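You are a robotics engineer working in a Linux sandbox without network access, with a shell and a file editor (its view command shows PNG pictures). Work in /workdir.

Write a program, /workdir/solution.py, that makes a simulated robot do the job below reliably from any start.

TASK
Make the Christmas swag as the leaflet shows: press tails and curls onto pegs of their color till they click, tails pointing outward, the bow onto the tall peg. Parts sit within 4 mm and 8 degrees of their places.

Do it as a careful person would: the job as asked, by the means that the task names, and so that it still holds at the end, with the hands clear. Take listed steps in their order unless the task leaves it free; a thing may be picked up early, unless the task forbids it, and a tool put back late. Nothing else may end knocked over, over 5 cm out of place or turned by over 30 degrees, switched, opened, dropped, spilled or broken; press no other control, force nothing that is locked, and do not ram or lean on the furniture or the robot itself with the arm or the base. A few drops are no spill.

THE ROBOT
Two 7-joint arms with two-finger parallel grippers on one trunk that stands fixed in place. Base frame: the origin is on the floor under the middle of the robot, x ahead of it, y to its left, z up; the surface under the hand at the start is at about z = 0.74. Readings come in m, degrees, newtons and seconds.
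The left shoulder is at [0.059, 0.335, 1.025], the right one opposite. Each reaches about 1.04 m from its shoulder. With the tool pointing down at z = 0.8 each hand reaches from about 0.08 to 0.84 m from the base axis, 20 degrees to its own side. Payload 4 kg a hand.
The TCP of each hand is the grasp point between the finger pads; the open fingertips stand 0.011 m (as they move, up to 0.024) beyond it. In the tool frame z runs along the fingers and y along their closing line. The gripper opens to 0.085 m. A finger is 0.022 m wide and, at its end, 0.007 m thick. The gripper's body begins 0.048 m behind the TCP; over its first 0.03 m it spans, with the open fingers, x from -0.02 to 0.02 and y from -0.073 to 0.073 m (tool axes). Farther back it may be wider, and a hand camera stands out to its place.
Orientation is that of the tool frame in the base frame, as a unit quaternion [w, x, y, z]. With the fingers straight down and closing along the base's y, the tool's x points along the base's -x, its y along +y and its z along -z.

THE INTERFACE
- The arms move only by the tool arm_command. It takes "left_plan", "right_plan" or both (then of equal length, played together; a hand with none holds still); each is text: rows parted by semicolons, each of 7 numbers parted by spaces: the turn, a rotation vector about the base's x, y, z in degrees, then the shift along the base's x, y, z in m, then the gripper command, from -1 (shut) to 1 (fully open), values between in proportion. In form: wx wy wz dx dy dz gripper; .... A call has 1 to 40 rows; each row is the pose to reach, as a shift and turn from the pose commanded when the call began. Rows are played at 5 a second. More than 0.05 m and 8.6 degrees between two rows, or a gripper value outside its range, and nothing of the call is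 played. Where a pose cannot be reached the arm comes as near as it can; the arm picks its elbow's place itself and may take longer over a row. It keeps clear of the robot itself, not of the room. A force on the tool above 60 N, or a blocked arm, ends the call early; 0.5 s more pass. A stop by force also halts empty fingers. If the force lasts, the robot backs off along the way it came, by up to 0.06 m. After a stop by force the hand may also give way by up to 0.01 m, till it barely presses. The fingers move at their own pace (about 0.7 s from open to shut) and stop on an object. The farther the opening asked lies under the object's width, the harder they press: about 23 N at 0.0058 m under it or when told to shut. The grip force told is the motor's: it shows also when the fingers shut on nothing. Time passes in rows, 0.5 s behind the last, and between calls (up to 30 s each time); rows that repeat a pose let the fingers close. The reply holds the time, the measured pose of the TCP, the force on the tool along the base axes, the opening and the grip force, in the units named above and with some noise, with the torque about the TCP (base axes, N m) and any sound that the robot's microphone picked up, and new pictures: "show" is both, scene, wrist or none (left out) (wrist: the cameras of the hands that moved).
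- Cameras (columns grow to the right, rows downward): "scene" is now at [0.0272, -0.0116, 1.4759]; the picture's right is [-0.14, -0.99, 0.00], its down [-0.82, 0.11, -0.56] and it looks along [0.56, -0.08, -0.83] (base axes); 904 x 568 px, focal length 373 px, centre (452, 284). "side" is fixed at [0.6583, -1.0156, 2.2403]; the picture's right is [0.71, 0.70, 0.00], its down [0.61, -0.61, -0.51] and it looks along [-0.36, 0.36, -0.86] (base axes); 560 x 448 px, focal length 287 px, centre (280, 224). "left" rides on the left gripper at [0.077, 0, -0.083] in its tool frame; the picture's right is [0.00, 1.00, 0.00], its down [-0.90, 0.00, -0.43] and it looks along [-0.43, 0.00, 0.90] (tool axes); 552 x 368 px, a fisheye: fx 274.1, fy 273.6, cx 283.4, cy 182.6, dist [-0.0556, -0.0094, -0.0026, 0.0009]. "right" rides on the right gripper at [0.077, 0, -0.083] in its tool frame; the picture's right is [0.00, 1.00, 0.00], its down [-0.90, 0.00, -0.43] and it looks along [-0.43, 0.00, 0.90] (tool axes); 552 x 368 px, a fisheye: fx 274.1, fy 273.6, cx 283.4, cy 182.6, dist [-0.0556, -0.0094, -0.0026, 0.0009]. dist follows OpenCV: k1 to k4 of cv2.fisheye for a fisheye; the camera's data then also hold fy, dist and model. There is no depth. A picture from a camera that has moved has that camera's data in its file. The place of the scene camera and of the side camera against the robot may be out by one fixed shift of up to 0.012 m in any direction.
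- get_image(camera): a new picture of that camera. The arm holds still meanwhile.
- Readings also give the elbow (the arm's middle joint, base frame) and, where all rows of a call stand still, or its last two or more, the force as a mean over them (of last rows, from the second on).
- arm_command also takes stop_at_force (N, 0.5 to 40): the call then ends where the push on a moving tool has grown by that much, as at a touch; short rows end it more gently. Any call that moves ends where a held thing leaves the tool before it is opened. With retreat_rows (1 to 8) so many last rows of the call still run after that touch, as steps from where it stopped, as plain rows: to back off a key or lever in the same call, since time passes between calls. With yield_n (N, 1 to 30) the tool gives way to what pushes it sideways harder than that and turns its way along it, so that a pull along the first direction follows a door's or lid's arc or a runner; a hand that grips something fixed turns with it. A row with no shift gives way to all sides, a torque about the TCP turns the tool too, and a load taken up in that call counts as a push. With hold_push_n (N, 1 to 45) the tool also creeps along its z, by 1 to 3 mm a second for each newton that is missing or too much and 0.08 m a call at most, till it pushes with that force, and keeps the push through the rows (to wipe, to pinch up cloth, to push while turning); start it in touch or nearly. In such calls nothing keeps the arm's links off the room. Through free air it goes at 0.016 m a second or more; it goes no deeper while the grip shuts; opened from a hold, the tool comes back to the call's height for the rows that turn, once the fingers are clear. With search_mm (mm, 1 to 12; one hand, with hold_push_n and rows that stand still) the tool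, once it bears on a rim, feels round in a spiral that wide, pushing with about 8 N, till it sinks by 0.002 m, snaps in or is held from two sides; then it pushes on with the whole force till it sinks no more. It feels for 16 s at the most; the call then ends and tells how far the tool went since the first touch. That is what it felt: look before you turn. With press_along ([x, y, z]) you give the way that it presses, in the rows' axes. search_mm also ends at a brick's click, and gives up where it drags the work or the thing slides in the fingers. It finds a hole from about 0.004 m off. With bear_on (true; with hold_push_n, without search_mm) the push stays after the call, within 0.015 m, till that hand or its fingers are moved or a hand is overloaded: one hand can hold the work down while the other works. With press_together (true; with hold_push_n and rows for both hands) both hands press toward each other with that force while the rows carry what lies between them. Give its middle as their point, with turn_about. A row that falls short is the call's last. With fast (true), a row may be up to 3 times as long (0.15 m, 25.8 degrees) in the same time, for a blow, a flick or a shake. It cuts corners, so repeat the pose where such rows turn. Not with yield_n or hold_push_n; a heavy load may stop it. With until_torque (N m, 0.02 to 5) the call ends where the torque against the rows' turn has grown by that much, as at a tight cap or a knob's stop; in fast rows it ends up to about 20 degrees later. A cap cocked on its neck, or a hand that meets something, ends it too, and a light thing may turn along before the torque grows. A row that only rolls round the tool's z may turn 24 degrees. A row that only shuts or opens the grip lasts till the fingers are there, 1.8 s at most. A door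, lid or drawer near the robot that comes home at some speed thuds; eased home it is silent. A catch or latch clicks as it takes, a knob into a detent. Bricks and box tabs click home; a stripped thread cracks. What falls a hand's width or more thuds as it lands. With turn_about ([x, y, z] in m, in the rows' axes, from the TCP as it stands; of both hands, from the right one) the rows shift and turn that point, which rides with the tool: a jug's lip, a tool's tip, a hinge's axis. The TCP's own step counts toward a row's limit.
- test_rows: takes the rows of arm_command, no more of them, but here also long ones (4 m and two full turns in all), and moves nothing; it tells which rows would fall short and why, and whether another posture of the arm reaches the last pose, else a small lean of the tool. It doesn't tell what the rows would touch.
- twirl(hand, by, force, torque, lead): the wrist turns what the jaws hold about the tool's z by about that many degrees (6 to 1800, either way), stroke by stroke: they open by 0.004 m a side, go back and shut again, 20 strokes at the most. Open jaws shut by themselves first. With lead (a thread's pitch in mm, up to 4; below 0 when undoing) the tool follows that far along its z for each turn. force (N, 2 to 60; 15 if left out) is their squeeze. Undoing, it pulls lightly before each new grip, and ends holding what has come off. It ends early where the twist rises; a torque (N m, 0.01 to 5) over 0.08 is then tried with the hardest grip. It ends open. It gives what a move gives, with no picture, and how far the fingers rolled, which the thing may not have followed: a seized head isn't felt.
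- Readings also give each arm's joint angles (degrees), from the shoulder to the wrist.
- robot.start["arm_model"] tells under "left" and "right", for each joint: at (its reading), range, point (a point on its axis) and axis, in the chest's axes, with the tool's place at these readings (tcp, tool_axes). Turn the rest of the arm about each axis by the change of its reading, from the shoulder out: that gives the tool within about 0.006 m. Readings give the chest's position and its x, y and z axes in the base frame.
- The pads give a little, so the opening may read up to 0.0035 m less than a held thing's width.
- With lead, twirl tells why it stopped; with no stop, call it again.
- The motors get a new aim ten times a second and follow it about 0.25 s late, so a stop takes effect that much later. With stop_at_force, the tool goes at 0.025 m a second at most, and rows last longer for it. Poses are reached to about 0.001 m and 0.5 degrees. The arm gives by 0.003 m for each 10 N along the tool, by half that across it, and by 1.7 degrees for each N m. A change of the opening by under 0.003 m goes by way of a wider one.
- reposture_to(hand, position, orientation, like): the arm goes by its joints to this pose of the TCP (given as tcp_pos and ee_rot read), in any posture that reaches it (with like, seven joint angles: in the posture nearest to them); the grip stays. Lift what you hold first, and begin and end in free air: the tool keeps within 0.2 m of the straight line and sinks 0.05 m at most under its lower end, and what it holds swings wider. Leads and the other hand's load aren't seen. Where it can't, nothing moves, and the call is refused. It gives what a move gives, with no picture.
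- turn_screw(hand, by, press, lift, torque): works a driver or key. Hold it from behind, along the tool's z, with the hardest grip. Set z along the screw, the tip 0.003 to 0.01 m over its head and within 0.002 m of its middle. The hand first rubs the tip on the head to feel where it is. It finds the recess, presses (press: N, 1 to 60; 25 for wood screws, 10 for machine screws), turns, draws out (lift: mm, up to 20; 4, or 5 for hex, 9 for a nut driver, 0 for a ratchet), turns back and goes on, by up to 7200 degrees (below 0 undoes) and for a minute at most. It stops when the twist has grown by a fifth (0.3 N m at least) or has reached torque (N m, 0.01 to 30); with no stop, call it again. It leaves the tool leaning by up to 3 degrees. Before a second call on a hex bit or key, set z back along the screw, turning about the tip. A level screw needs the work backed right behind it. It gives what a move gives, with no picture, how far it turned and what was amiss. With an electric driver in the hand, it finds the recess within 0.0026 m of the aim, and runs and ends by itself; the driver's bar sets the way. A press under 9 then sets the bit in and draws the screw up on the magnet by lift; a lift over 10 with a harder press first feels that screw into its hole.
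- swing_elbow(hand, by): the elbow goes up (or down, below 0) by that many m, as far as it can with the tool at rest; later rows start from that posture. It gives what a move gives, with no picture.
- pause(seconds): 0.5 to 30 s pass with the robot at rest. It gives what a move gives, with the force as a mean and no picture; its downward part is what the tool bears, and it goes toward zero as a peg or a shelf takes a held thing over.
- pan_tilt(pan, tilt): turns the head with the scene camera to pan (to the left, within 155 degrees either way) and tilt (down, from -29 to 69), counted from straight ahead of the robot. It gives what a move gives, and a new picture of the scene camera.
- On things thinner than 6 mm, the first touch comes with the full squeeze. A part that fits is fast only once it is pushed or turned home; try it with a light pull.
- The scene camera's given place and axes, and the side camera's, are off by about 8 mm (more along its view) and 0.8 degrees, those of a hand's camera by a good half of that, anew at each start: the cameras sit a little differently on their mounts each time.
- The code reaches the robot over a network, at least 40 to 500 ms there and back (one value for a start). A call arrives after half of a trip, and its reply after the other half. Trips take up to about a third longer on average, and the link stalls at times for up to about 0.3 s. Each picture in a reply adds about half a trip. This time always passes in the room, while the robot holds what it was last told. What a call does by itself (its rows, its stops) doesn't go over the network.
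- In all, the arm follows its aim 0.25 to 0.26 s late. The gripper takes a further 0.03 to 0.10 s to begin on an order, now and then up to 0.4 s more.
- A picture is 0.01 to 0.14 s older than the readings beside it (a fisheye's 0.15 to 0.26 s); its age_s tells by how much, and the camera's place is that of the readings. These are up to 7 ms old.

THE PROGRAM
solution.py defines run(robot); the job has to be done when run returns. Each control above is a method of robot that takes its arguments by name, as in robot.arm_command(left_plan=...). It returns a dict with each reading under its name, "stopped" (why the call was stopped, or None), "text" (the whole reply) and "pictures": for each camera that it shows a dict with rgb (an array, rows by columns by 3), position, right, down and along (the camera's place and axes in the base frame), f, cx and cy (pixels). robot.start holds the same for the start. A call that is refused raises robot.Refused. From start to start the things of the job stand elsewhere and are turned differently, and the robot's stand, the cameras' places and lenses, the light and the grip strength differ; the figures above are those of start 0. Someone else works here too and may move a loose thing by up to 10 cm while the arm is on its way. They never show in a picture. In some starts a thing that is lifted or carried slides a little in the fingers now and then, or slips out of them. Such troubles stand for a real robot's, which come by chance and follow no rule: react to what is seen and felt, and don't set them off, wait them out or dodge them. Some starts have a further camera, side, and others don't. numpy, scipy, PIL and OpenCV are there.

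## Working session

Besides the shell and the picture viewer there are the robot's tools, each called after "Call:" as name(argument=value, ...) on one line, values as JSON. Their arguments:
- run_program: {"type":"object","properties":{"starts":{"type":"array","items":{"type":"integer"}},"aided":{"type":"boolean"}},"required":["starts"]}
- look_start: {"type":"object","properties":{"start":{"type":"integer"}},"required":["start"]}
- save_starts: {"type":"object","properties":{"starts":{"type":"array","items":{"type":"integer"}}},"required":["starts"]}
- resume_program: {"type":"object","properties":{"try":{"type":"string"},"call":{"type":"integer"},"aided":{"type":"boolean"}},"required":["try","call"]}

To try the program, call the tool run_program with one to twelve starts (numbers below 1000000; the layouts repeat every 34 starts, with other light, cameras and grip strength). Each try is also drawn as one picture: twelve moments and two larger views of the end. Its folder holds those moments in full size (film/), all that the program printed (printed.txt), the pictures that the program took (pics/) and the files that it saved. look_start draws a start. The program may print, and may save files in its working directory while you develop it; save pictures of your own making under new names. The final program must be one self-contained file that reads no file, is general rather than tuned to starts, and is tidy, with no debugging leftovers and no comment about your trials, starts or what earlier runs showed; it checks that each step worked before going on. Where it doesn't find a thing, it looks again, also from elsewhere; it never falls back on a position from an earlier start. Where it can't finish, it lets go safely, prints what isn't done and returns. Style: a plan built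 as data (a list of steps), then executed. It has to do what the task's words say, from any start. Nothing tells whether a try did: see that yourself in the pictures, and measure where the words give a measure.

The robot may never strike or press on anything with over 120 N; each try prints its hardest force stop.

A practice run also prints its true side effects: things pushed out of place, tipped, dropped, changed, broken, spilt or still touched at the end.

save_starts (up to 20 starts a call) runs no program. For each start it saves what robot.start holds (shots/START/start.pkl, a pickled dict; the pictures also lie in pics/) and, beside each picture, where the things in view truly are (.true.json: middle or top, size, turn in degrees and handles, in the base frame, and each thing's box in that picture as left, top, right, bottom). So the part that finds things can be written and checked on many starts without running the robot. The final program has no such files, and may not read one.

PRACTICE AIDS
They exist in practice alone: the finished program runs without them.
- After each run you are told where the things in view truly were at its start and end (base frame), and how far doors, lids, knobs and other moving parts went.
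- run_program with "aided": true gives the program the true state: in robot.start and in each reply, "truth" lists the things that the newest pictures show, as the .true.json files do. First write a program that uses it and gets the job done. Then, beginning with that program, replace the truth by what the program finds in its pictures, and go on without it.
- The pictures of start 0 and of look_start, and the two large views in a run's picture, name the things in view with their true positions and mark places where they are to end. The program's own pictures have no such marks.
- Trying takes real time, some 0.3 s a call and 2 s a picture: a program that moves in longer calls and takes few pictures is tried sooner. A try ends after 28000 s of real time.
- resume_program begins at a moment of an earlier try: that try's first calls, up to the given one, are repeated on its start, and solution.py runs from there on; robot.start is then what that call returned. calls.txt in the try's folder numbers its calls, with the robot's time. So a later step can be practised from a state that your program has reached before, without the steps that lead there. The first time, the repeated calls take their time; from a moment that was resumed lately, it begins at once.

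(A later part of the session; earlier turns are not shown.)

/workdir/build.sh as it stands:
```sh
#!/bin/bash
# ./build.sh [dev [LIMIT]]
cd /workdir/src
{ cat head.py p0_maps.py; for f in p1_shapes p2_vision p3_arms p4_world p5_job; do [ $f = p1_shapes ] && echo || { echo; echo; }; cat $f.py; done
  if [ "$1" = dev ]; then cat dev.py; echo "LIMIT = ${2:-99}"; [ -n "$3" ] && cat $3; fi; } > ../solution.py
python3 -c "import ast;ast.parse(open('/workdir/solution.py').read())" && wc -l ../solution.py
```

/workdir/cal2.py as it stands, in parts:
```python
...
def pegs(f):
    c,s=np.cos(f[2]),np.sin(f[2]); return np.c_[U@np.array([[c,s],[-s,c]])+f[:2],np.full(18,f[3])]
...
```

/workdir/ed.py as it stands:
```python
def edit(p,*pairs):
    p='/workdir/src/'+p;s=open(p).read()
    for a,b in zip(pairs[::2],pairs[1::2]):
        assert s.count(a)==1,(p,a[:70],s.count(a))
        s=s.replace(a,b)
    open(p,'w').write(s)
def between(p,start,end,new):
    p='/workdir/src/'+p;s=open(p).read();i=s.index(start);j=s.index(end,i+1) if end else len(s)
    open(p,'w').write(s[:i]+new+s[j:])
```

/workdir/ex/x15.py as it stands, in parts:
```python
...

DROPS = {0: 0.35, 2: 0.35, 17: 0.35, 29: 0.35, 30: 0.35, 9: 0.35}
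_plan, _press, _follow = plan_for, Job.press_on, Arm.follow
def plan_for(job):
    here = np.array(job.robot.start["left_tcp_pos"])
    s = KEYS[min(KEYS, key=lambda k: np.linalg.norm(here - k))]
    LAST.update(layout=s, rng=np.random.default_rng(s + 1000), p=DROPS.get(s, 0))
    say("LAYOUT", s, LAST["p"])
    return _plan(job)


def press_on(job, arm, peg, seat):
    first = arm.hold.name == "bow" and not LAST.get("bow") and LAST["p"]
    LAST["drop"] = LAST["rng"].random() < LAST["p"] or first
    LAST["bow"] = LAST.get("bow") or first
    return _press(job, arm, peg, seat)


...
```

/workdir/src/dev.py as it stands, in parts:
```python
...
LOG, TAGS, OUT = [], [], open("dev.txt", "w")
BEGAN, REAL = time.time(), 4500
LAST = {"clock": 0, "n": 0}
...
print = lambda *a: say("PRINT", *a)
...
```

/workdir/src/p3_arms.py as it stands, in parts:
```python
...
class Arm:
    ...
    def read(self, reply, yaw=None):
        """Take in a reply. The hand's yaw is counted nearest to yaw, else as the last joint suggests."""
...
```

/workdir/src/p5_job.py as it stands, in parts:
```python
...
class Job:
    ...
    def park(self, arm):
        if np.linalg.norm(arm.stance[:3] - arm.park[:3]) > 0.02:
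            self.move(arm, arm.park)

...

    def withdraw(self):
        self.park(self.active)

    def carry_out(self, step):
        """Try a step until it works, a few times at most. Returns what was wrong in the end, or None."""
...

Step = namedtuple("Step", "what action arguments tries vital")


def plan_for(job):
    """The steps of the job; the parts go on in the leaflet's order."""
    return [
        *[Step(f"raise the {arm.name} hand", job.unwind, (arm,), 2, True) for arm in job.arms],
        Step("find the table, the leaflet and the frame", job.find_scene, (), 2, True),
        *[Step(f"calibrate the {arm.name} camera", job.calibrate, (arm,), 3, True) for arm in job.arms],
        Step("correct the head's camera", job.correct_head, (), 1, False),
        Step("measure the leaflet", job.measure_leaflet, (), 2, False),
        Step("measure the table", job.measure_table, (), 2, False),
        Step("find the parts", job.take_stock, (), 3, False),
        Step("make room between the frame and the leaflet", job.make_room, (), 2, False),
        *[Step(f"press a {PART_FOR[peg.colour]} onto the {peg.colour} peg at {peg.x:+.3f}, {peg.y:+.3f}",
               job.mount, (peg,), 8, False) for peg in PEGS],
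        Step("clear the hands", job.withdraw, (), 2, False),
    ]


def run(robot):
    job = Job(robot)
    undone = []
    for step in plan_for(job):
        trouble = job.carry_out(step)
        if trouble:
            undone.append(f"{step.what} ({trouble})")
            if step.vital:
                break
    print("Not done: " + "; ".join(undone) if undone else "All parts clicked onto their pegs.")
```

```bash
cd /workdir; cat src/p2_vision.py
```

```text
# ---------------------------------------------------------------- pictures

def hand_boxes(opening):
    """The hand as boxes in tool axes: (x from, x to, y from, y to, z from, z to)."""
    pad, tip = opening / 2, 0.024 - 0.013 * (opening / 0.085) ** 2
    finger = [(0.011, pad, pad + 0.007, tip - 0.018, tip),
              (0.011, pad, pad + 0.011, tip - 0.031, tip - 0.018),
              (0.014, pad, pad + 0.016, tip - 0.040, tip - 0.031),
              (0.014, pad, pad + 0.024, tip - 0.050, tip - 0.040),
              (0.019, 0.6 * pad + 0.0035, pad + 0.032, -0.05, tip - 0.050),
              (0.020, 0, max(pad + 0.032, 0.06), -0.09, -0.05)]
    boxes = [(-x, x, side * y0, side * y1, z0, z1) for x, y0, y1, z0, z1 in finger for side in (1, -1)]
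    return boxes + [(-0.034, 0.034, -0.04, 0.04, -0.095, -0.075)]


WRIST_BOXES = [(0.055, 0.1, -0.016, 0.016, -0.125, -0.078), (-0.06, 0.06, -0.03, 0.03, -0.145, -0.105),
               (0.03, 0.072, -0.047, 0.047, -0.185, -0.14), (-0.042, 0.042, -0.042, 0.042, -0.36, -0.09)]


def box_points(box, step):
    axes = [span(box[k], box[k + 1], step) for k in (0, 2, 4)]
    return np.concatenate([grid(*(a[[0, -1]] if k == face else a for k, a in enumerate(axes)))
                           for face in range(3)])


def features(rgb):
    """Brightness and two colour contrasts, all zero on the bare table."""
    level = np.maximum(rgb.mean(-1), 0) + 0.12
    return np.stack([0.35 * np.log(level / 1.12), 0.7 * (rgb[..., 0] - rgb[..., 1]) / level,
                     0.7 * (rgb[..., 1] - rgb[..., 2]) / level], -1)


class View:
    """One picture with its camera. A hand's view also has the tool's pose and the hand, as clouds of points."""

    def __init__(self, picture):
        self.given = np.eye(4)
        self.given[:3] = np.transpose([picture[key] for key in ("right", "down", "along", "position")])
        self.pose = self.given
        self.focal = np.array([picture["f"], picture.get("fy", picture["f"])])
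        self.centre = np.array([picture["cx"], picture["cy"]])
        self.lens = picture["dist"] if picture.get("model") == "fisheye" else None
        self.tool, self.hidden = None, []
        self.raw = np.float32(picture["rgb"])

    @property
    def eye(self):
        return self.pose[:3, 3]

    def mask(self):
        """Mark the pixels that neither the lens's rim nor the hidden clouds of points cover."""
        clear = np.ones(self.raw.shape[:2], np.uint8)
        if self.lens is not None:
            rows, columns = np.indices(clear.shape)
            clear[np.hypot(columns - self.centre[0], rows - self.centre[1]) > 0.95 * self.focal[0]] = 0
        for points in self.hidden:
            cv2.fillConvexPoly(clear, cv2.convexHull(np.int32(np.round(self.project(points)))), 0)
        self.clear = np.float32(cv2.erode(clear, np.ones((5, 5), np.uint8), borderValue=0))
        self.blurred = {}

    def mounted(self, mount, table):
        """Apply the correction of the camera's mount, mask the hand and balance on the table's white."""
        self.pose = self.given @ mount
        self.mask()
        top = grid(span(*table[:, 0], 0.006), span(*table[:, 1], 0.006), [TABLE_Z])
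        pixels = self.project(top)
        colours = self.lookup(self.raw, pixels[self.seen(pixels)])
        if len(colours) < 100:
            colours = self.raw.reshape(-1, 3)
        paleness = colours.min(1)
        self.rgb = self.raw / np.float32(np.median(colours[paleness >= np.percentile(paleness, 70)], 0) + 1)
        self.backdrop = np.ones_like(self.rgb)
        return self

    def raster(self, points, cell, corner, size):
        """For each cell of a raster over the picture, the foremost point near it and how many cells away that is."""
        cells = np.int32(np.round((self.project(points) - corner) / cell))
        order = np.argsort(-np.linalg.norm(points - self.eye, axis=1))
        order = order[((cells[order] >= 0) & (cells[order] < size)).all(1)]
        front = np.full(size, -1)
        front[tuple(cells[order].T)] = order
        gap, nearest = ndimage.distance_transform_edt(front < 0, return_indices=True)
        return front[tuple(nearest)], gap

    def against(self, look, table):
        """The same view, in which only that counts which is over the table and differs from the known look."""
        cell = max(1.0, 0.0035 * self.focal[0] / max(self.eye[2] - TABLE_Z - 0.05, 0.08))
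        size = np.int32(np.divide(self.raw.shape[1::-1], cell)) + 2
        front, gap = self.raster(look[:, :3], cell, 0, size)
        rays = self.rays(cell * np.stack(np.indices(size), -1))
        ground = self.eye[:2] + rays[..., :2] * (self.eye[2] - TABLE_Z) / np.maximum(-rays[..., 2:], 1e-3)
        known = np.dstack([np.where(ndimage.binary_closing(gap == 0)[..., None], look[front, 3:], 1.0),
                           ((ground > table[0] + 0.006) & (ground < table[1] - 0.006)).all(-1)])
        known = cv2.warpAffine(np.float32(known).swapaxes(0, 1), cell * np.eye(2, 3), self.raw.shape[1::-1])
        view = copy.copy(self)
        view.backdrop, view.blurred = np.where(known[..., 3:] > 0.99, known[..., :3], self.rgb), {}
        return view

    def without(self, clouds):
        """The same view with these clouds of points masked as well."""
        view = copy.copy(self)
        view.hidden = self.hidden + clouds
        view.mask()
        return view

    def bent(self, angle):
        k, square = self.lens, angle * angle
        return 1 + square * (k[0] + square * (k[1] + square * (k[2] + square * k[3])))

    def project(self, points, pose=None):
        pose = self.pose if pose is None else pose
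        x, y, z = pose[:3, :3].T @ np.reshape(points, (-1, 3)).T - (pose[:3, 3] @ pose[:3, :3])[:, None]
        if self.lens is None:
            scale = 1 / np.maximum(z, 1e-3)
        else:
            radius = np.sqrt(x * x + y * y) + 1e-9
            angle = np.minimum(np.arctan2(radius, z), 1.4)
            scale = angle * self.bent(angle) / radius
        pixels = [across * scale * focal + centre for across, focal, centre in zip((x, y), self.focal, self.centre)]
        return np.stack(pixels, -1).reshape(*np.shape(points)[:-1], 2)

    def rays(self, pixels):
        flat = (pixels - self.centre) / self.focal
        reach = np.hypot(flat[..., 0], flat[..., 1]) + 1e-9
        angle = np.arctan(reach)
        if self.lens is not None:
            for _ in range(8):
                angle = reach / self.bent(np.minimum(angle, 1.4))
        local = np.concatenate([flat * (np.sin(angle) / reach)[..., None], np.cos(angle)[..., None]], -1)
        return local @ self.pose[:3, :3].T

    @staticmethod
    def lookup(image, pixels):
        flat = np.float32(pixels).reshape(-1, 2)
        padded = np.resize(flat, (len(flat) // 512 + 1, 512, 2))
        values = cv2.remap(image, padded, None, cv2.INTER_LINEAR)
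        return values.reshape(-1, *image.shape[2:])[:len(flat)].reshape(*pixels.shape[:-1], *image.shape[2:])

    def seen(self, pixels):
        return self.lookup(self.clear, pixels) > 0.99

    def slant(self, points):
        """How far from straight down the camera looks at these points, in degrees."""
        away = points - self.eye
        return np.degrees(np.arctan2(np.hypot(away[..., 0], away[..., 1]), -away[..., 2]))

    def feature_image(self, blur):
        """The picture's features less the backdrop's, after a blur (in pixels) that takes nothing from the hand."""
        blur = max(0.5, round(blur * 2) / 2)
        if blur not in self.blurred:
            share = cv2.GaussianBlur(self.clear, (0, 0), blur)[..., None] + 1e-3
            shown, known = (features(cv2.GaussianBlur(image * self.clear[..., None], (0, 0), blur) / share)
                            for image in (self.rgb, self.backdrop))
            self.blurred[blur] = shown - known
        return self.blurred[blur]


# ---------------------------------------------------------------- matching looks to pictures

def standardised(samples):
    samples = samples - np.einsum("npc->nc", samples)[:, None] / samples.shape[1]
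    return samples / (np.sqrt(np.einsum("npc,npc->n", samples, samples) / samples[0].size)[:, None, None] + 1e-6)


class Template:
    """How a thing at a pose should appear in one view, kept as points that ride with the thing."""

    def __init__(self, name, pose, view, blur, margin=None):
        grain = 0.0007 if blur < 0.001 else 0.0013 if blur < 0.003 else 0.0025
        look = look_of(name, grain)
        points = carry(pose, look[:, :3])
        depth = np.linalg.norm(points - view.eye, axis=1)
        pixels_per_m = view.focal[0] / np.median(depth)
        cell = max(1.0, 1.4 * grain * pixels_per_m)
        self.view, self.blur = view, blur * pixels_per_m
        margin = (0.002 + 2 * blur if margin is None else margin) * pixels_per_m / cell
        pixels = view.project(points).clip(-100, np.add(view.raw.shape[1::-1], 100))
        corner = pixels.min(0) - (margin + 3) * cell
        size = np.int32((pixels.max(0) - corner) / cell + margin) + 4
        front, gap = view.raster(points, cell, corner, size)
        behind = view.lookup(view.backdrop, (corner + cell * np.stack(np.indices(size), -1))
                             .clip(0, np.subtract(view.raw.shape[1::-1], 1)))
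        before = np.where(ndimage.binary_closing(gap == 0)[..., None], look[front, 3:], behind)
        shown, known = (features(cv2.GaussianBlur(np.float32(image), (0, 0), np.hypot(self.blur, 0.7) / cell))
                        for image in (before, behind))
        kept = np.argwhere(gap <= margin)
        kept = kept[::1 + len(kept) // (3000 if blur < 0.0015 else 1000)]
        rays = view.rays(kept * cell + corner)
        self.points = carry(np.linalg.inv(pose), view.eye + rays * depth[front[tuple(kept.T)], None])
        self.expected = (shown - known)[tuple(kept.T)]

    def as_seen(self, pose):
        """Expect from now on just what the picture shows of the thing at this pose."""
        found, seen = self.observed(carry(pose, self.points))
        self.points, self.expected = self.points[seen], found[seen]
        return self

    def observed(self, points):
        pixels = self.view.project(points)
        return self.view.lookup(self.view.feature_image(self.blur), pixels), self.view.seen(pixels)

    def scores(self, poses):
        """How well picture and template agree at each pose (1 at best), and the share that is in sight."""
        found, seen = self.observed(carry_each(poses, self.points))
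        weight = seen[..., None] / (seen.sum(1)[:, None, None] + 1e-6)
        found_mean, own_mean = (weight * found).sum(1), (weight * self.expected).sum(1)
        found, own = found - found_mean[:, None], self.expected - own_mean[:, None]
        spread = (weight * (found ** 2 + own ** 2)).sum((1, 2)) + 0.5 * ((found_mean - own_mean) ** 2).sum(1)
        return 2 * (weight * found * own).sum((1, 2)) / (spread + 1e-6), seen.mean(1)

    def misfits(self, poses):
        """For each pose, the differences between picture and template where the first pose leaves it in sight."""
        used = self.observed(carry(poses[0], self.points))[1]
        if used.sum() < 30:
            return np.empty((len(poses), 0, 3))
        pixels = self.view.project(carry_each(poses, self.points[used]))
        found = self.view.lookup(self.view.feature_image(self.blur), pixels)
        return standardised(found) - standardised(self.expected[None, used])


def on_table(pose):
    """The ways in which a thing can move on the table: x and y in mm, the turn in degrees."""
    place = shift(*pose[:3, 3])
    return lambda v: shift(v[0] / 1000, v[1] / 1000) @ place @ turn(z=v[2]) @ np.linalg.inv(place) @ pose


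def in_space(pose):
    """All the ways in which a thing can move: shifts in mm, and turns in degrees about a point inside it."""
    place = shift(*carry(pose, (0.01, 0, 0.035)))
    return lambda v: shift(*v[:3] / 1000) @ place @ turn(*v[3:]) @ np.linalg.inv(place) @ pose


def in_fingers(pose):
    """The ways in which a thing can slide between the pads: along the tool's x and z in mm, tilt and turn."""
    return lambda v: shift(v[0] / 1000, 0, v[1] / 1000) @ turn(y=v[2]) @ pose @ turn(z=v[3])


def align(templates, moved, stiffness, rounds=8):
    """The values for which the pose moved(values) makes the templates fit their pictures best.

    The stiffness holds each value to zero where the pictures say little about it.
    """
    values, probes = np.zeros(len(stiffness)), 0.5 * np.eye(len(stiffness))
    for _ in range(rounds):
        poses = np.array([moved(trial) for trial in [values, *(values + probes), *(values - probes)]])
        error, *others = np.concatenate([template.misfits(poses) for template in templates], 1)
        weight = 1 / np.sqrt(1 + (error ** 2).sum(1, keepdims=True) / 2)
        slopes = (np.subtract(others[:len(values)], others[len(values):]) * weight).reshape(len(values), -1)
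        step = -np.linalg.solve(slopes @ slopes.T + np.diag(stiffness),
                                slopes @ (error * weight).ravel() + stiffness * values)
        values = values + np.clip(1.3 * step, -5, 5)
        if abs(step).max() < 0.1:
            break
    return values


def settle(name, pose, views, blurs, margin=None, free=False):
    """Refine a thing's pose, on the table or free in space, coarse to fine. Returns pose, score and share in sight."""
    for blur in blurs:
        templates = [Template(name, pose, view, blur, margin) for view in views]
        moved = in_space(pose) if free else on_table(pose)
        pose = moved(align(templates, moved, [0.05] * (6 if free else 3)))
    scores, shares = np.transpose([np.ravel(t.scores(pose[None])) for t in templates])
    return pose, scores @ shares / (shares.sum() + 1e-6), shares.max()


def locate_peg(view, name, expected):
    """Where this view shows the foot of a peg that is expected at about that pose, or None."""
    pose = expected
    for blur in (0.002, 0.0007):
        template = Template(name, pose, view, blur, margin=0.0)
        pose = shift(*align([template], lambda v: shift(*v / 1000) @ pose, [0.05] * 2) / 1000) @ pose
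    return pose[:3, 3] if template.scores(pose[None])[0][0] > 0.5 and apart(pose, expected) < 0.012 else None


class Finder:
    """Searches a top view made from a picture for one look, at all places and headings."""

    def __init__(self, name, rest, cell=0.004, size=128, headings=range(0, 360, 10)):
        self.name, self.rest, self.cell, self.size, self.headings = name, rest, cell, size, list(headings)
        look = placed(look_of(name, 0.0013), rest)
        look = look[np.argsort(look[:, 2])]
        above = np.ones((2 * size, 2 * size, 3), np.float32)
        above[tuple(np.int32(2 * look[:, :2] / cell + size + 0.5).T)] = look[:, 3:]
        own = features(cv2.GaussianBlur(above, (0, 0), 1.7))
        own = np.dstack([own, ndimage.binary_dilation(above.min(2) < 0.95, iterations=4)]).astype(np.float32)
        turned = []
        for angle in self.headings:
            warp = cv2.getRotationMatrix2D((size, size), angle, 0.5) - [[0, 0, size // 2], [0, 0, size // 2]]
            turned.append(cv2.warpAffine(own, warp, (size, size)))
        self.spectra = np.conj(fft.rfft2(np.fft.ifftshift(turned, (1, 2)), axes=(1, 2)))
        self.energy, self.height = (turned[0][..., :3] ** 2).sum(), TABLE_Z + np.median(look[:, 2])

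    def candidates(self, view, middle, table, least):
        """The poses round middle at which the match peaks above least, best first."""
        offsets = (np.arange(self.size) - self.size // 2) * self.cell
        places = grid(middle[0] + offsets, middle[1] + offsets, [self.height]).reshape(self.size, self.size, 3)
        pixels = view.project(places)
        beyond = view.eye + (places - view.eye) * (TABLE_Z - view.eye[2]) / (self.height - view.eye[2])
        seen = view.seen(pixels)
        inside = seen & ((beyond[..., :2] > table[0]) & (beyond[..., :2] < table[1])).all(-1)
        found = view.lookup(view.feature_image(0.9 * self.cell * view.focal[0] / (view.eye[2] - self.height)), pixels)
        light = ndimage.grey_closing(np.where(inside, found[..., 0], -0.3), size=int(0.1 / self.cell))
        found[..., 0] -= np.maximum(ndimage.uniform_filter(light, 9), -0.25)
        found *= np.where(inside | seen & (np.hypot(found[..., 1], found[..., 2]) > 0.12), 1, 0)[..., None]
        spectrum = fft.rfft2(np.float32(np.dstack([found, (found ** 2).sum(-1)])), axes=(0, 1)) * self.spectra
        score = 2 * fft.irfft2(spectrum[..., :3].sum(-1)) / (fft.irfft2(spectrum[..., 3]) + self.energy)
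        best = score.max(0)
        peaks = np.argwhere((best == ndimage.maximum_filter(best, 9)) & (best > least))
        return [shift(*places[i, j, :2], TABLE_Z) @ turn(z=self.headings[score[:, i, j].argmax()]) @ self.rest
                for i, j in sorted(peaks, key=lambda peak: -best[tuple(peak)])]


def find_table(views, fronts, rights):
    """The table's corners, from the steps in brightness at its front and right edges."""
    def best_edge(places, along, axes):
        points = grid(places, along, [TABLE_Z])[:, axes].reshape(len(places), len(along), 3)
        inward = np.array([0.006, 0, 0])[axes]
        steps = 0
        for view in views:
            light = np.log(view.raw.mean(-1) + 10)
            inner, outer = view.project(points + inward), view.project(points - inward)
            step = np.clip(view.lookup(light, inner) - view.lookup(light, outer), 0, 0.7)
            steps = steps + (step * (view.seen(inner) & view.seen(outer))).sum(1)
        return places[ndimage.gaussian_filter1d(steps, 3).argmax()]

    front = best_edge(span(*fronts, 0.002), span(rights[0], rights[1] + 1, 0.004), [0, 1, 2])
    right = best_edge(span(*rights, 0.002), span(front, front + TABLE_SIZE[0], 0.004), [1, 0, 2])
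    return np.array([front, right]) + [[0, 0], TABLE_SIZE]


def find_leaflet(view, table):
    """The leaflet stands at the back of the table and faces the robot. Returns its pose and score."""
    x, y = table[1, 0] - 0.23, table[:, 1].mean()
    template = Template("leaflet", shift(x, y, TABLE_Z), view, 0.012, margin=0.0)
    poses = np.array([shift(x + dx, y + dy, TABLE_Z) @ turn(z=angle) for dx, dy, angle in
                      grid(span(-0.075, 0.075, 0.015), span(-0.21, 0.21, 0.015), span(-12, 12, 6))])
    best = np.concatenate([template.scores(some)[0] for some in np.array_split(poses, 10)]).argmax()
    return settle("leaflet", poses[best], [view], (0.008, 0.004), margin=0.0)[:2]


def find_frame(view, filled, table):
    """The pose and score of the frame, with the parts that it bears."""
    finder = Finder(filled, np.eye(4), cell=0.008, size=144, headings=range(0, 360, 6))
    poses = finder.candidates(view, table.mean(0), table, 0.1)[:2]
    fits = [settle(filled, pose @ turn(z=flip), [view], (0.008, 0.004))[:2] for pose in poses for flip in (0, 180)]
    return max(fits, key=lambda fit: fit[1], default=(None, 0))


def fit_mount(sights, frame):
    """The camera's mount and the frame's pose that best explain sights: (view, point of the frame, pixel)."""
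    moved = on_table(frame)

    def misfit(values):
        mount, pose = shift(*values[:3] / 1000) @ turn(*values[3:6]), moved(values[6:])
        return np.concatenate([view.project(carry(pose, point), view.given @ mount) - pixel
                               for view, point, pixel in sights])

    fit = least_squares(misfit, np.zeros(9), loss="soft_l1", f_scale=0.5)
    return shift(*fit.x[:3] / 1000) @ turn(*fit.x[3:6]), moved(fit.x[6:]), np.sqrt(np.mean(fit.fun ** 2))
```

```bash
cd /workdir; cat ed.py s.py d.sh pv.py
```

```text
def edit(p,*pairs):
    p='/workdir/src/'+p;s=open(p).read()
    for a,b in zip(pairs[::2],pairs[1::2]):
        assert s.count(a)==1,(p,a[:70],s.count(a))
        s=s.replace(a,b)
    open(p,'w').write(s)
def between(p,start,end,new):
    p='/workdir/src/'+p;s=open(p).read();i=s.index(start);j=s.index(end,i+1) if end else len(s)
    open(p,'w').write(s[:i]+new+s[j:])
# compact story of a dev run: s.py 015_0 [from to]
import sys,re
name=sys.argv[1];a,b=(map(int,sys.argv[2:4]) if len(sys.argv)>3 else (0,99999))
out=[];keys=[]
for l in open('/workdir/runs/%s/dev.txt'%name.replace('_','_start')):
    m=re.match(r'\s*[\d.]+ #(\d+)\s+(.*)',l)
    if not m or not a<=int(m[1])<=b: continue
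    t=m[2]
    if re.match(r'PRINT|frame (True|None)|held|STEP|set down|stock \d+ short \{\}|calib|table|scene|leaflet|room|LAYOUT|SETBACK.*slipped',t) or int(m[1])<8: continue
    t=re.sub(r'(-?\d\.\d{4})',lambda m:'%d'%round(float(m[1])*1000),t);t=re.sub(r' y(-?\d+)\.\d',r' y\1',t)
    t=re.sub(r"[\[\]'()]| 740| t0\b|arm_command stopped in row \d+|; the commanded.*one|tw \[.*?\]|\.0\b| s0",' ',t)
    t=re.sub(r'identify .*?\d\s+(?=[a-z]{3} ?\d|$)','id ',t);t=re.sub(r'\s+',' ',t).replace('choose ','').replace('SETBACK','SB').replace('touches ','x').replace('the ','')
    key=re.sub(r'[-\d. ]','',t)
    if 'None thud' in t: continue
    keys.append(key)
    if 'SNAP' not in t and keys[-12:].count(key)>2 and not re.match('[lr] ',t.strip()): out[-1]+='~';continue
    if 'SNAP' in t and re.match(r'#\d+ [lr] ',out[-1]) and 'STAGE' not in out[-1]: out.pop()
    out.append('#%s %s'%(m[1],t.strip()[:100]))
print(' | '.join(out))
#!/bin/bash
# d.sh RUN_START from to
grep -v PRINT /workdir/runs/${1/_/_start}/dev.txt | awk -v a=$2 -v b=$3 '{n=substr($2,2)+0; if(n>=a&&n<=b)print}' | sed -E 's/^ *[0-9.]+ //; s/0.7400 //g; s/ +/ /g; s/[()'"'"',]//g' | cut -c1-${4:-130}
# pv.py RUN:n[,n..] ... -> montage of the pictures at or after those calls
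from lg import *
ims=[];lab=[]
for a in sys.argv[1:]:
    run,ns=a.split(':');run='runs/'+run.replace('_','_start');L=load(run)
    for n in ns.split(','):
        n=int(n)
        step=1 if n>0 else -1;n=abs(n)
        while 'state' not in L[n]: n+=step
        v,sc,h=view_of(run,L,n);im=drawn(v,sc)
        for p in sc.loose+([Part(h.name,v.tool@h.pose)] if h else []):
            a_,b_,c_=np.int32(v.project(carry(p.pose,[(0,0,0),(0,0,0.03),(0.03,0,0.03)])));cv2.polylines(im,[np.array([a_,b_,c_])],False,(255,0,0),1)
        ims.append(im);lab.append(f"{run[-2:]} {n} {L[n]['tags'][1:3]}")
mont(ims,3,0.85,labels=lab)
```

```bash
cd /workdir; cat t15.py ti.py lg.py er.py tr.py; nproc; free -g
```

```text
from ti import *
class R: pass
def job_at(name,n):
    run='runs/'+name.replace('_','_start');L=load(run);r=R();r.start=pickle.load(open('shots/%d/start.pkl'%(int(name.split('_')[1])%34),'rb'));job=Job(r)
    k=max(k for k,e in L.items() if k<=n and 'state' in e);job.scene=scene(run,L,k)
    for a in job.arms: a.read(L[n])
    return job,L,run
if __name__=='__main__':
  for nm,n in(('014_0',550),('014_2',429),('014_4',500)):
    job,L,run=job_at(nm,n);sc=job.scene;print([txt(p) for p in sc.loose],len(sc.filled))
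    sc.filled=tuple(PEGS[:16])
    for a in job.seats(PEGS[16]):
        c0=np.isfinite(a.costs).sum();a.check(np.arange(len(a.grips)));ok=np.nonzero(np.isfinite(a.costs))[0]
        print(a.arm.name,c0,len(ok),[(stances_of(a.grips[i].pose)[0,3:5].round().tolist(),round(a.costs[i],1)) for i in ok[:6]])
# offline test of observe / oddities / identify on logged pictures
from lg import *
def scene(run,L,n):
    st=L[n]['state'];sc=Scene(st['table'],st['leaflet'],st['frame'].copy()) if 'S' not in scene.__dict__ else copy.copy(scene.S)
    scene.S=sc;sc.table,sc.leaflet=st['table'],st['leaflet'];sc.filled=tuple(Peg(*p) for p in st['filled']);sc.loose=[Part(*p) for p in st['loose']]
    cal=[k for k,e in L.items() if 'calibrate' in e['tags'] and 'state' in e][-5:];after=[k for k,e in L.items() if k>cal[-1] and 'state' in e][0]
    views=[view_of(run,L,k)[0].mounted(L[after]['state']['mount'],st['table']) for k in cal]
    sc.frame=L[after]['state']['frame'];sc.learn_frame(views);sc.frame=st['frame'].copy()
    return sc
def txt(p): return '%s(%.3f %.3f %.3f t%.0f s%.2f)'%(p.name[:3],*p.middle,tilt(p.pose),p.score)
def overlay(v,parts):
    im=drawn(v)
    for p in parts:
        px=np.int32(v.project(carry(p.pose,look_of(p.name,0.0013)[:,:3]))).clip(0,(551,367));m=np.zeros(im.shape[:2],np.uint8);m[px[:,1],px[:,0]]=1
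        m=cv2.morphologyEx(m,cv2.MORPH_CLOSE,np.ones((3,3)));im[cv2.morphologyEx(m,cv2.MORPH_GRADIENT,np.ones((2,2)))>0]=(255,0,0)
    return im
if __name__=='__main__':
    ims=[];lab=[]
    for a in sys.argv[1:]:
        run,ns=a.split(':');run='runs/'+run.replace('_','_start');L=load(run);ns=[int(n) for n in ns.split(',')]
        sc=scene(run,L,ns[0]);views=[view_of(run,L,n)[0] for n in ns]
        for p in sc.loose: p.slant=90
        f,q,sh=settle(sc.filled,sc.frame,views,(0.008,0.004,0.002))
        if sh>0.3: sc.frame=f
        def enter(seen,apart,sc=sc):
            if len(apart)>4: print('     best',txt(seen))
            Scene.enter(sc,seen,apart)
        t0=time.time();before=list(sc.loose);sc.observe(views[0]);t1=time.time()
        print(a,'%.1fs'%(t1-t0),'new',*[txt(p) for p in sc.loose if p not in before],'gone',*[txt(p) for p in before if p not in sc.loose],'short',dict(sc.shortage()))
        odd=sc.oddities(views[0],0.08);print('  odd',[np.round(o[:2],3).tolist() for o in odd])
        if len(views)>1:
            sc.enter=enter
            for o in odd[:2]:
                sc.loose=[p for p in sc.loose if np.hypot(*(p.middle-o)[:2])>0.04]
                before=list(sc.loose);t0=time.time();sc.identify(list(sc.shortage()),o,views);print('  id %.0fs'%(time.time()-t0),*[txt(p) for p in sc.loose if p not in before])
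        sc.__dict__.pop('enter',0);print('  true',*['%s%s t%d'%(t['name'][:3],t['centre'],t['tilt']) for t in L[ns[0]]['truth'] if t.get('tilt',0)>3])
        for v in views[:2]: ims.append(overlay(v,sc.loose));lab.append(a)
        b=sc.backed(views[0],sc.loose);ims.append(np.uint8(np.clip(b.backdrop*200,0,255))[...,::-1].copy());lab.append('')
    mont(ims,3,0.8,labels=lab)
# helpers to replay logged pictures of dev runs
from t3 import *
import json,glob
def load(run):
    L=pickle.load(open(run+'/log.pkl','rb'))
    F=sorted((f for f in glob.glob(run+'/pics/*.png') if not os.path.basename(f).startswith('000')),key=lambda f:int(os.path.basename(f).split('_')[0]))
    E=[e for e in L if e.get('cams')]
    if len(F)!=len(E): print('pics',len(F),'entries',len(E))
    for e,f in zip(E,F): e['file']=f
    return {e['n']:e for e in L}
def scene_of(st):
    sc=Scene.__new__(Scene);sc.table,sc.leaflet,sc.frame=st['table'],st['leaflet'],st['frame'].copy()
    sc.filled=tuple(Peg(*p) for p in st['filled']);sc.loose=[Part(*p) for p in st['loose']];return sc
def view_of(run,L,n):
    e=L[n];st=e['state'];c=st['arm'];p=dict(e['cams'][c]);p['rgb']=cv2.imread(e['file'])[...,::-1]
    v=View(p);v.tool=st['tool'];v.hidden=[carry(v.tool,box_points(b,0.01)) for b in hand_boxes(st["opening"])]
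    hold=st['hold'] and Hold(*st['hold'][:3])

    return v.mounted(st['mount'],st['table']),scene_of(st),hold
def drawn(v,sc=None):
    im=np.clip(v.rgb*200,0,255).astype(np.uint8)[...,::-1].copy()
    e=cv2.morphologyEx(v.clear,cv2.MORPH_GRADIENT,np.ones((2,2)))>0;im[e]=(255,255,0)
    if sc:
        for peg in PEGS:
            cv2.circle(im,tuple(np.int32(v.project(carry(sc.frame,(peg.x,peg.y,DISC_Z))))),2,(255,0,255),-1)
    return im
# er.py RUN_START... : at the last look before the first peck of each press, belief against truth
from lg import *
def tp(t):
    T=truepose(t)
    return T
for nm in sys.argv[1:]:
    run='runs/'+nm.replace('_','_start');L=pickle.load(open(run+'/log.pkl','rb'));print('==',nm)
    i=0
    while i<len(L):
        if 'press_on' not in L[i]['tags']: i+=1;continue
        j=i
        while j<len(L) and 'press_on' in L[j]['tags']: j+=1
        seg=L[i:j];i=j
        pk=[k for k,e in enumerate(seg) if e['kw'].get('stop_at_force')==6];n=len(pk)
        if not pk: print(seg[0]['n'],'no peck');continue
        e=seg[pk[0]-1];st=e['state'];h=st['arm']
        nxt=[x for x in L[e['n']+1:] if 'state' in x][0]['state']
        tool=poses_of(stances_of(st['tool']))[0];d=seg[pk[0]];q=d[h+'_ee_rot'];T=shift(*d[h+'_tcp_pos']);T[:3,:3]=Rotation.from_quat([*q[1:],q[0]]).as_matrix()
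        hold=nxt['hold'] or st['hold'];P=st['tool']@hold[1]
        tr=e.get('truth') or [];fr=[t for t in tr if 'frame' in t['name']]
        me=[t for t in tr if 'frame' not in t['name'] and np.linalg.norm(np.array(t['centre'])-carry(P,(0.0425,0,0.017) if 'tail' in hold[0] else (0,0,0.039)))<0.02]
        peg=PEGS[len(st['filled'])];s='%d %s %s n%d'%(e['n'],h[0],hold[0][:3],n)
        if me:
            c=carry(P,(0.0425,0,0.017) if 'tail' in hold[0] else (0,0,0.039));dv=st['tool'][:3,:3].T@(np.array(me[0]['centre'])-c)*1000
            s+=' part err(tool) %s yaw %.0f tilt %s/%.0f'%(dv.round(1),wrapped(me[0]['yaw']-heading(P),360 if 'tail' in hold[0] else 90),me[0].get('tilt',0),tilt(P))
        if fr:
            F=truepose(fr[0]);B=nxt['frame'];s+=' frame err %s %.1f'%(((F[:2,3]-B[:2,3])*1000).round(1),wrapped(heading(F)-heading(B)))
        if n>1: s+=' peck(tool) %s'%(st['tool'][:3,:3].T@np.r_[PECKS[min(n,19)-1],0]*1000)[:2].round(1)
        print(s)
# tr.py RUN from to : changes of the true poses of loose things, with where the hand was
from lg import *
run='runs/'+sys.argv[1].replace('_','_start');L=load(run);known=[];a,b=int(sys.argv[2]),int(sys.argv[3])
for n,e in L.items():
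    for t in e.get('truth') or []:
        c=np.array(t['centre'])
        if not any(k['name']==t['name'] and np.linalg.norm(c-k['centre'])<0.0025 and abs(wrapped(k['yaw']-t['yaw']))<3 for k in known):
            known.append(t)
            h='left' if 'left_plan' in e.get('kw',{}) else 'right'
            if a<=n<=b and c[2]<0.80 and 'kw' in e: print(n,'%.0f'%e['clock'],t['name'][:8],t['centre'],t['yaw'],t.get('tilt',0),'| hand',h[0],e.get(h+'_tcp_pos'),e['tags'][1:3])
2
               total        used        free      shared  buff/cache   available
Mem:               3           0           3           0           0           3
Swap:              0           0           0
```

```bash
cd /workdir; ./build.sh; ./d.sh 015_29 900 960 170; python3 pv.py 015_29:922,926,930,932,934,936; python3 tr.py 015_29 900 960
```

```text
2079 ../solution.py
#903 set down
#906 choose r red0.6278 -0.5674 y106.6 t0 s0.83 c3.5 tw [141. 206.] ln -0.0 -0.0 
#913 held w0.0519 0.0000 0.0027 -0.0003 y-0.4 t0
#916 DROPPED red curl [ 0.452 -0.135 0.938] 0.0
#916 SETBACK the red curl slipped out of the fingers
#928 identify [red] [ 0.404 -0.079]
#936 identify [red] [ 0.554 -0.079]
pics 355 entries 354
pics 355 entries 354
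```

View /workdir/v/a.png

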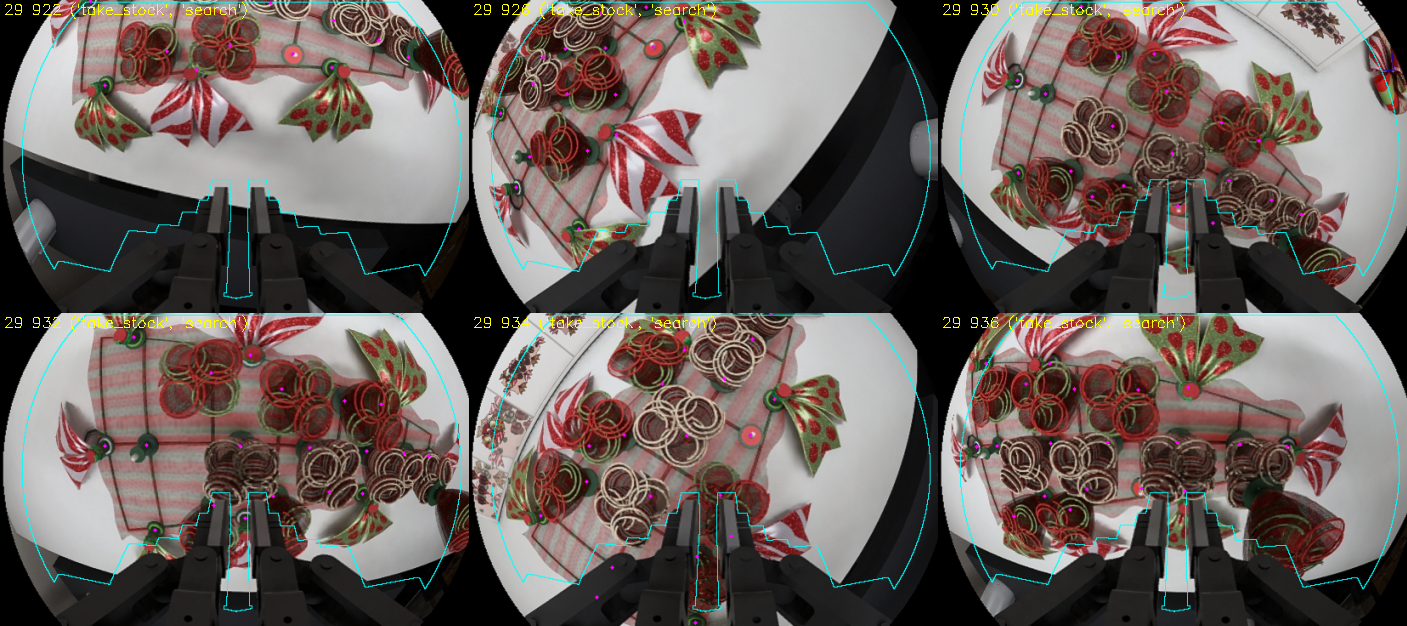

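```bash
cd /workdir; python3 - <<'E'
from ed import *
between('p5_job.py','def run(robot):',None,'''def run(robot):
    job = Job(robot)
    *steps, last = plan_for(job)
    undone = []
    while steps and len(undone) < MOST_FAILURES and not any(step.vital for step, _ in undone):
        step = steps.pop(0)
        if job.carry_out(step):
            undone.append((step, job.trouble))
    undone += [(step, "not tried") for step in steps]
    if job.carry_out(last):
        undone.append((last, job.trouble))
    for step, trouble in undone:
        print(f"Not done: {step.what} ({trouble})")
    print("The swag is not finished." if undone else "All parts clicked onto their pegs.")
''')
edit('p5_job.py','''Step = namedtuple("Step", "what action arguments tries vital")
''','''Step = namedtuple("Step", "what action arguments tries vital")
MOST_FAILURES = 3
''','''    def withdraw(self):
        self.park(self.active)
''','''    def withdraw(self):
        if self.scene:
            self.park(self.active)
''','Step("clear the hands", job.withdraw, (), 2, False)','Step("clear the hands", job.withdraw, (), 4, False)')
s=open('ex/x15.py').read()
s=s.replace('DROPS = {0: 0.35, 2: 0.35, 17: 0.35, 29: 0.35, 30: 0.35, 9: 0.35}','''TAILS, CURLS, REDS = {"dot": 0.35, "str": 0.35}, {"jut": 0.35, "red": 0.35}, {"red": 0.4}
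DROPS = {0: TAILS, 2: TAILS, 30: TAILS, 17: CURLS, 29: CURLS, 9: CURLS, 5: REDS, 13: REDS, 21: REDS}''')
s=s.replace('p=DROPS.get(s, 0)','p=DROPS.get(s, {})').replace('s + 1000','s + 2000')
s=s.replace('and not LAST.get("bow") and LAST["p"]','and not LAST.get("bow")').replace('< LAST["p"] or first','< LAST["p"].get(arm.hold.name[:3], 0) or first')
open('ex/x17.py','w').write(s)
E
sed -i 's/BEGAN, REAL = time.time(), 4500/BEGAN, REAL = time.time(), 4800/' src/dev.py
./build.sh dev 99 ../ex/x17.py; rm -rf src_017; cp -r src src_017
```

```text
2299 ../solution.py
```

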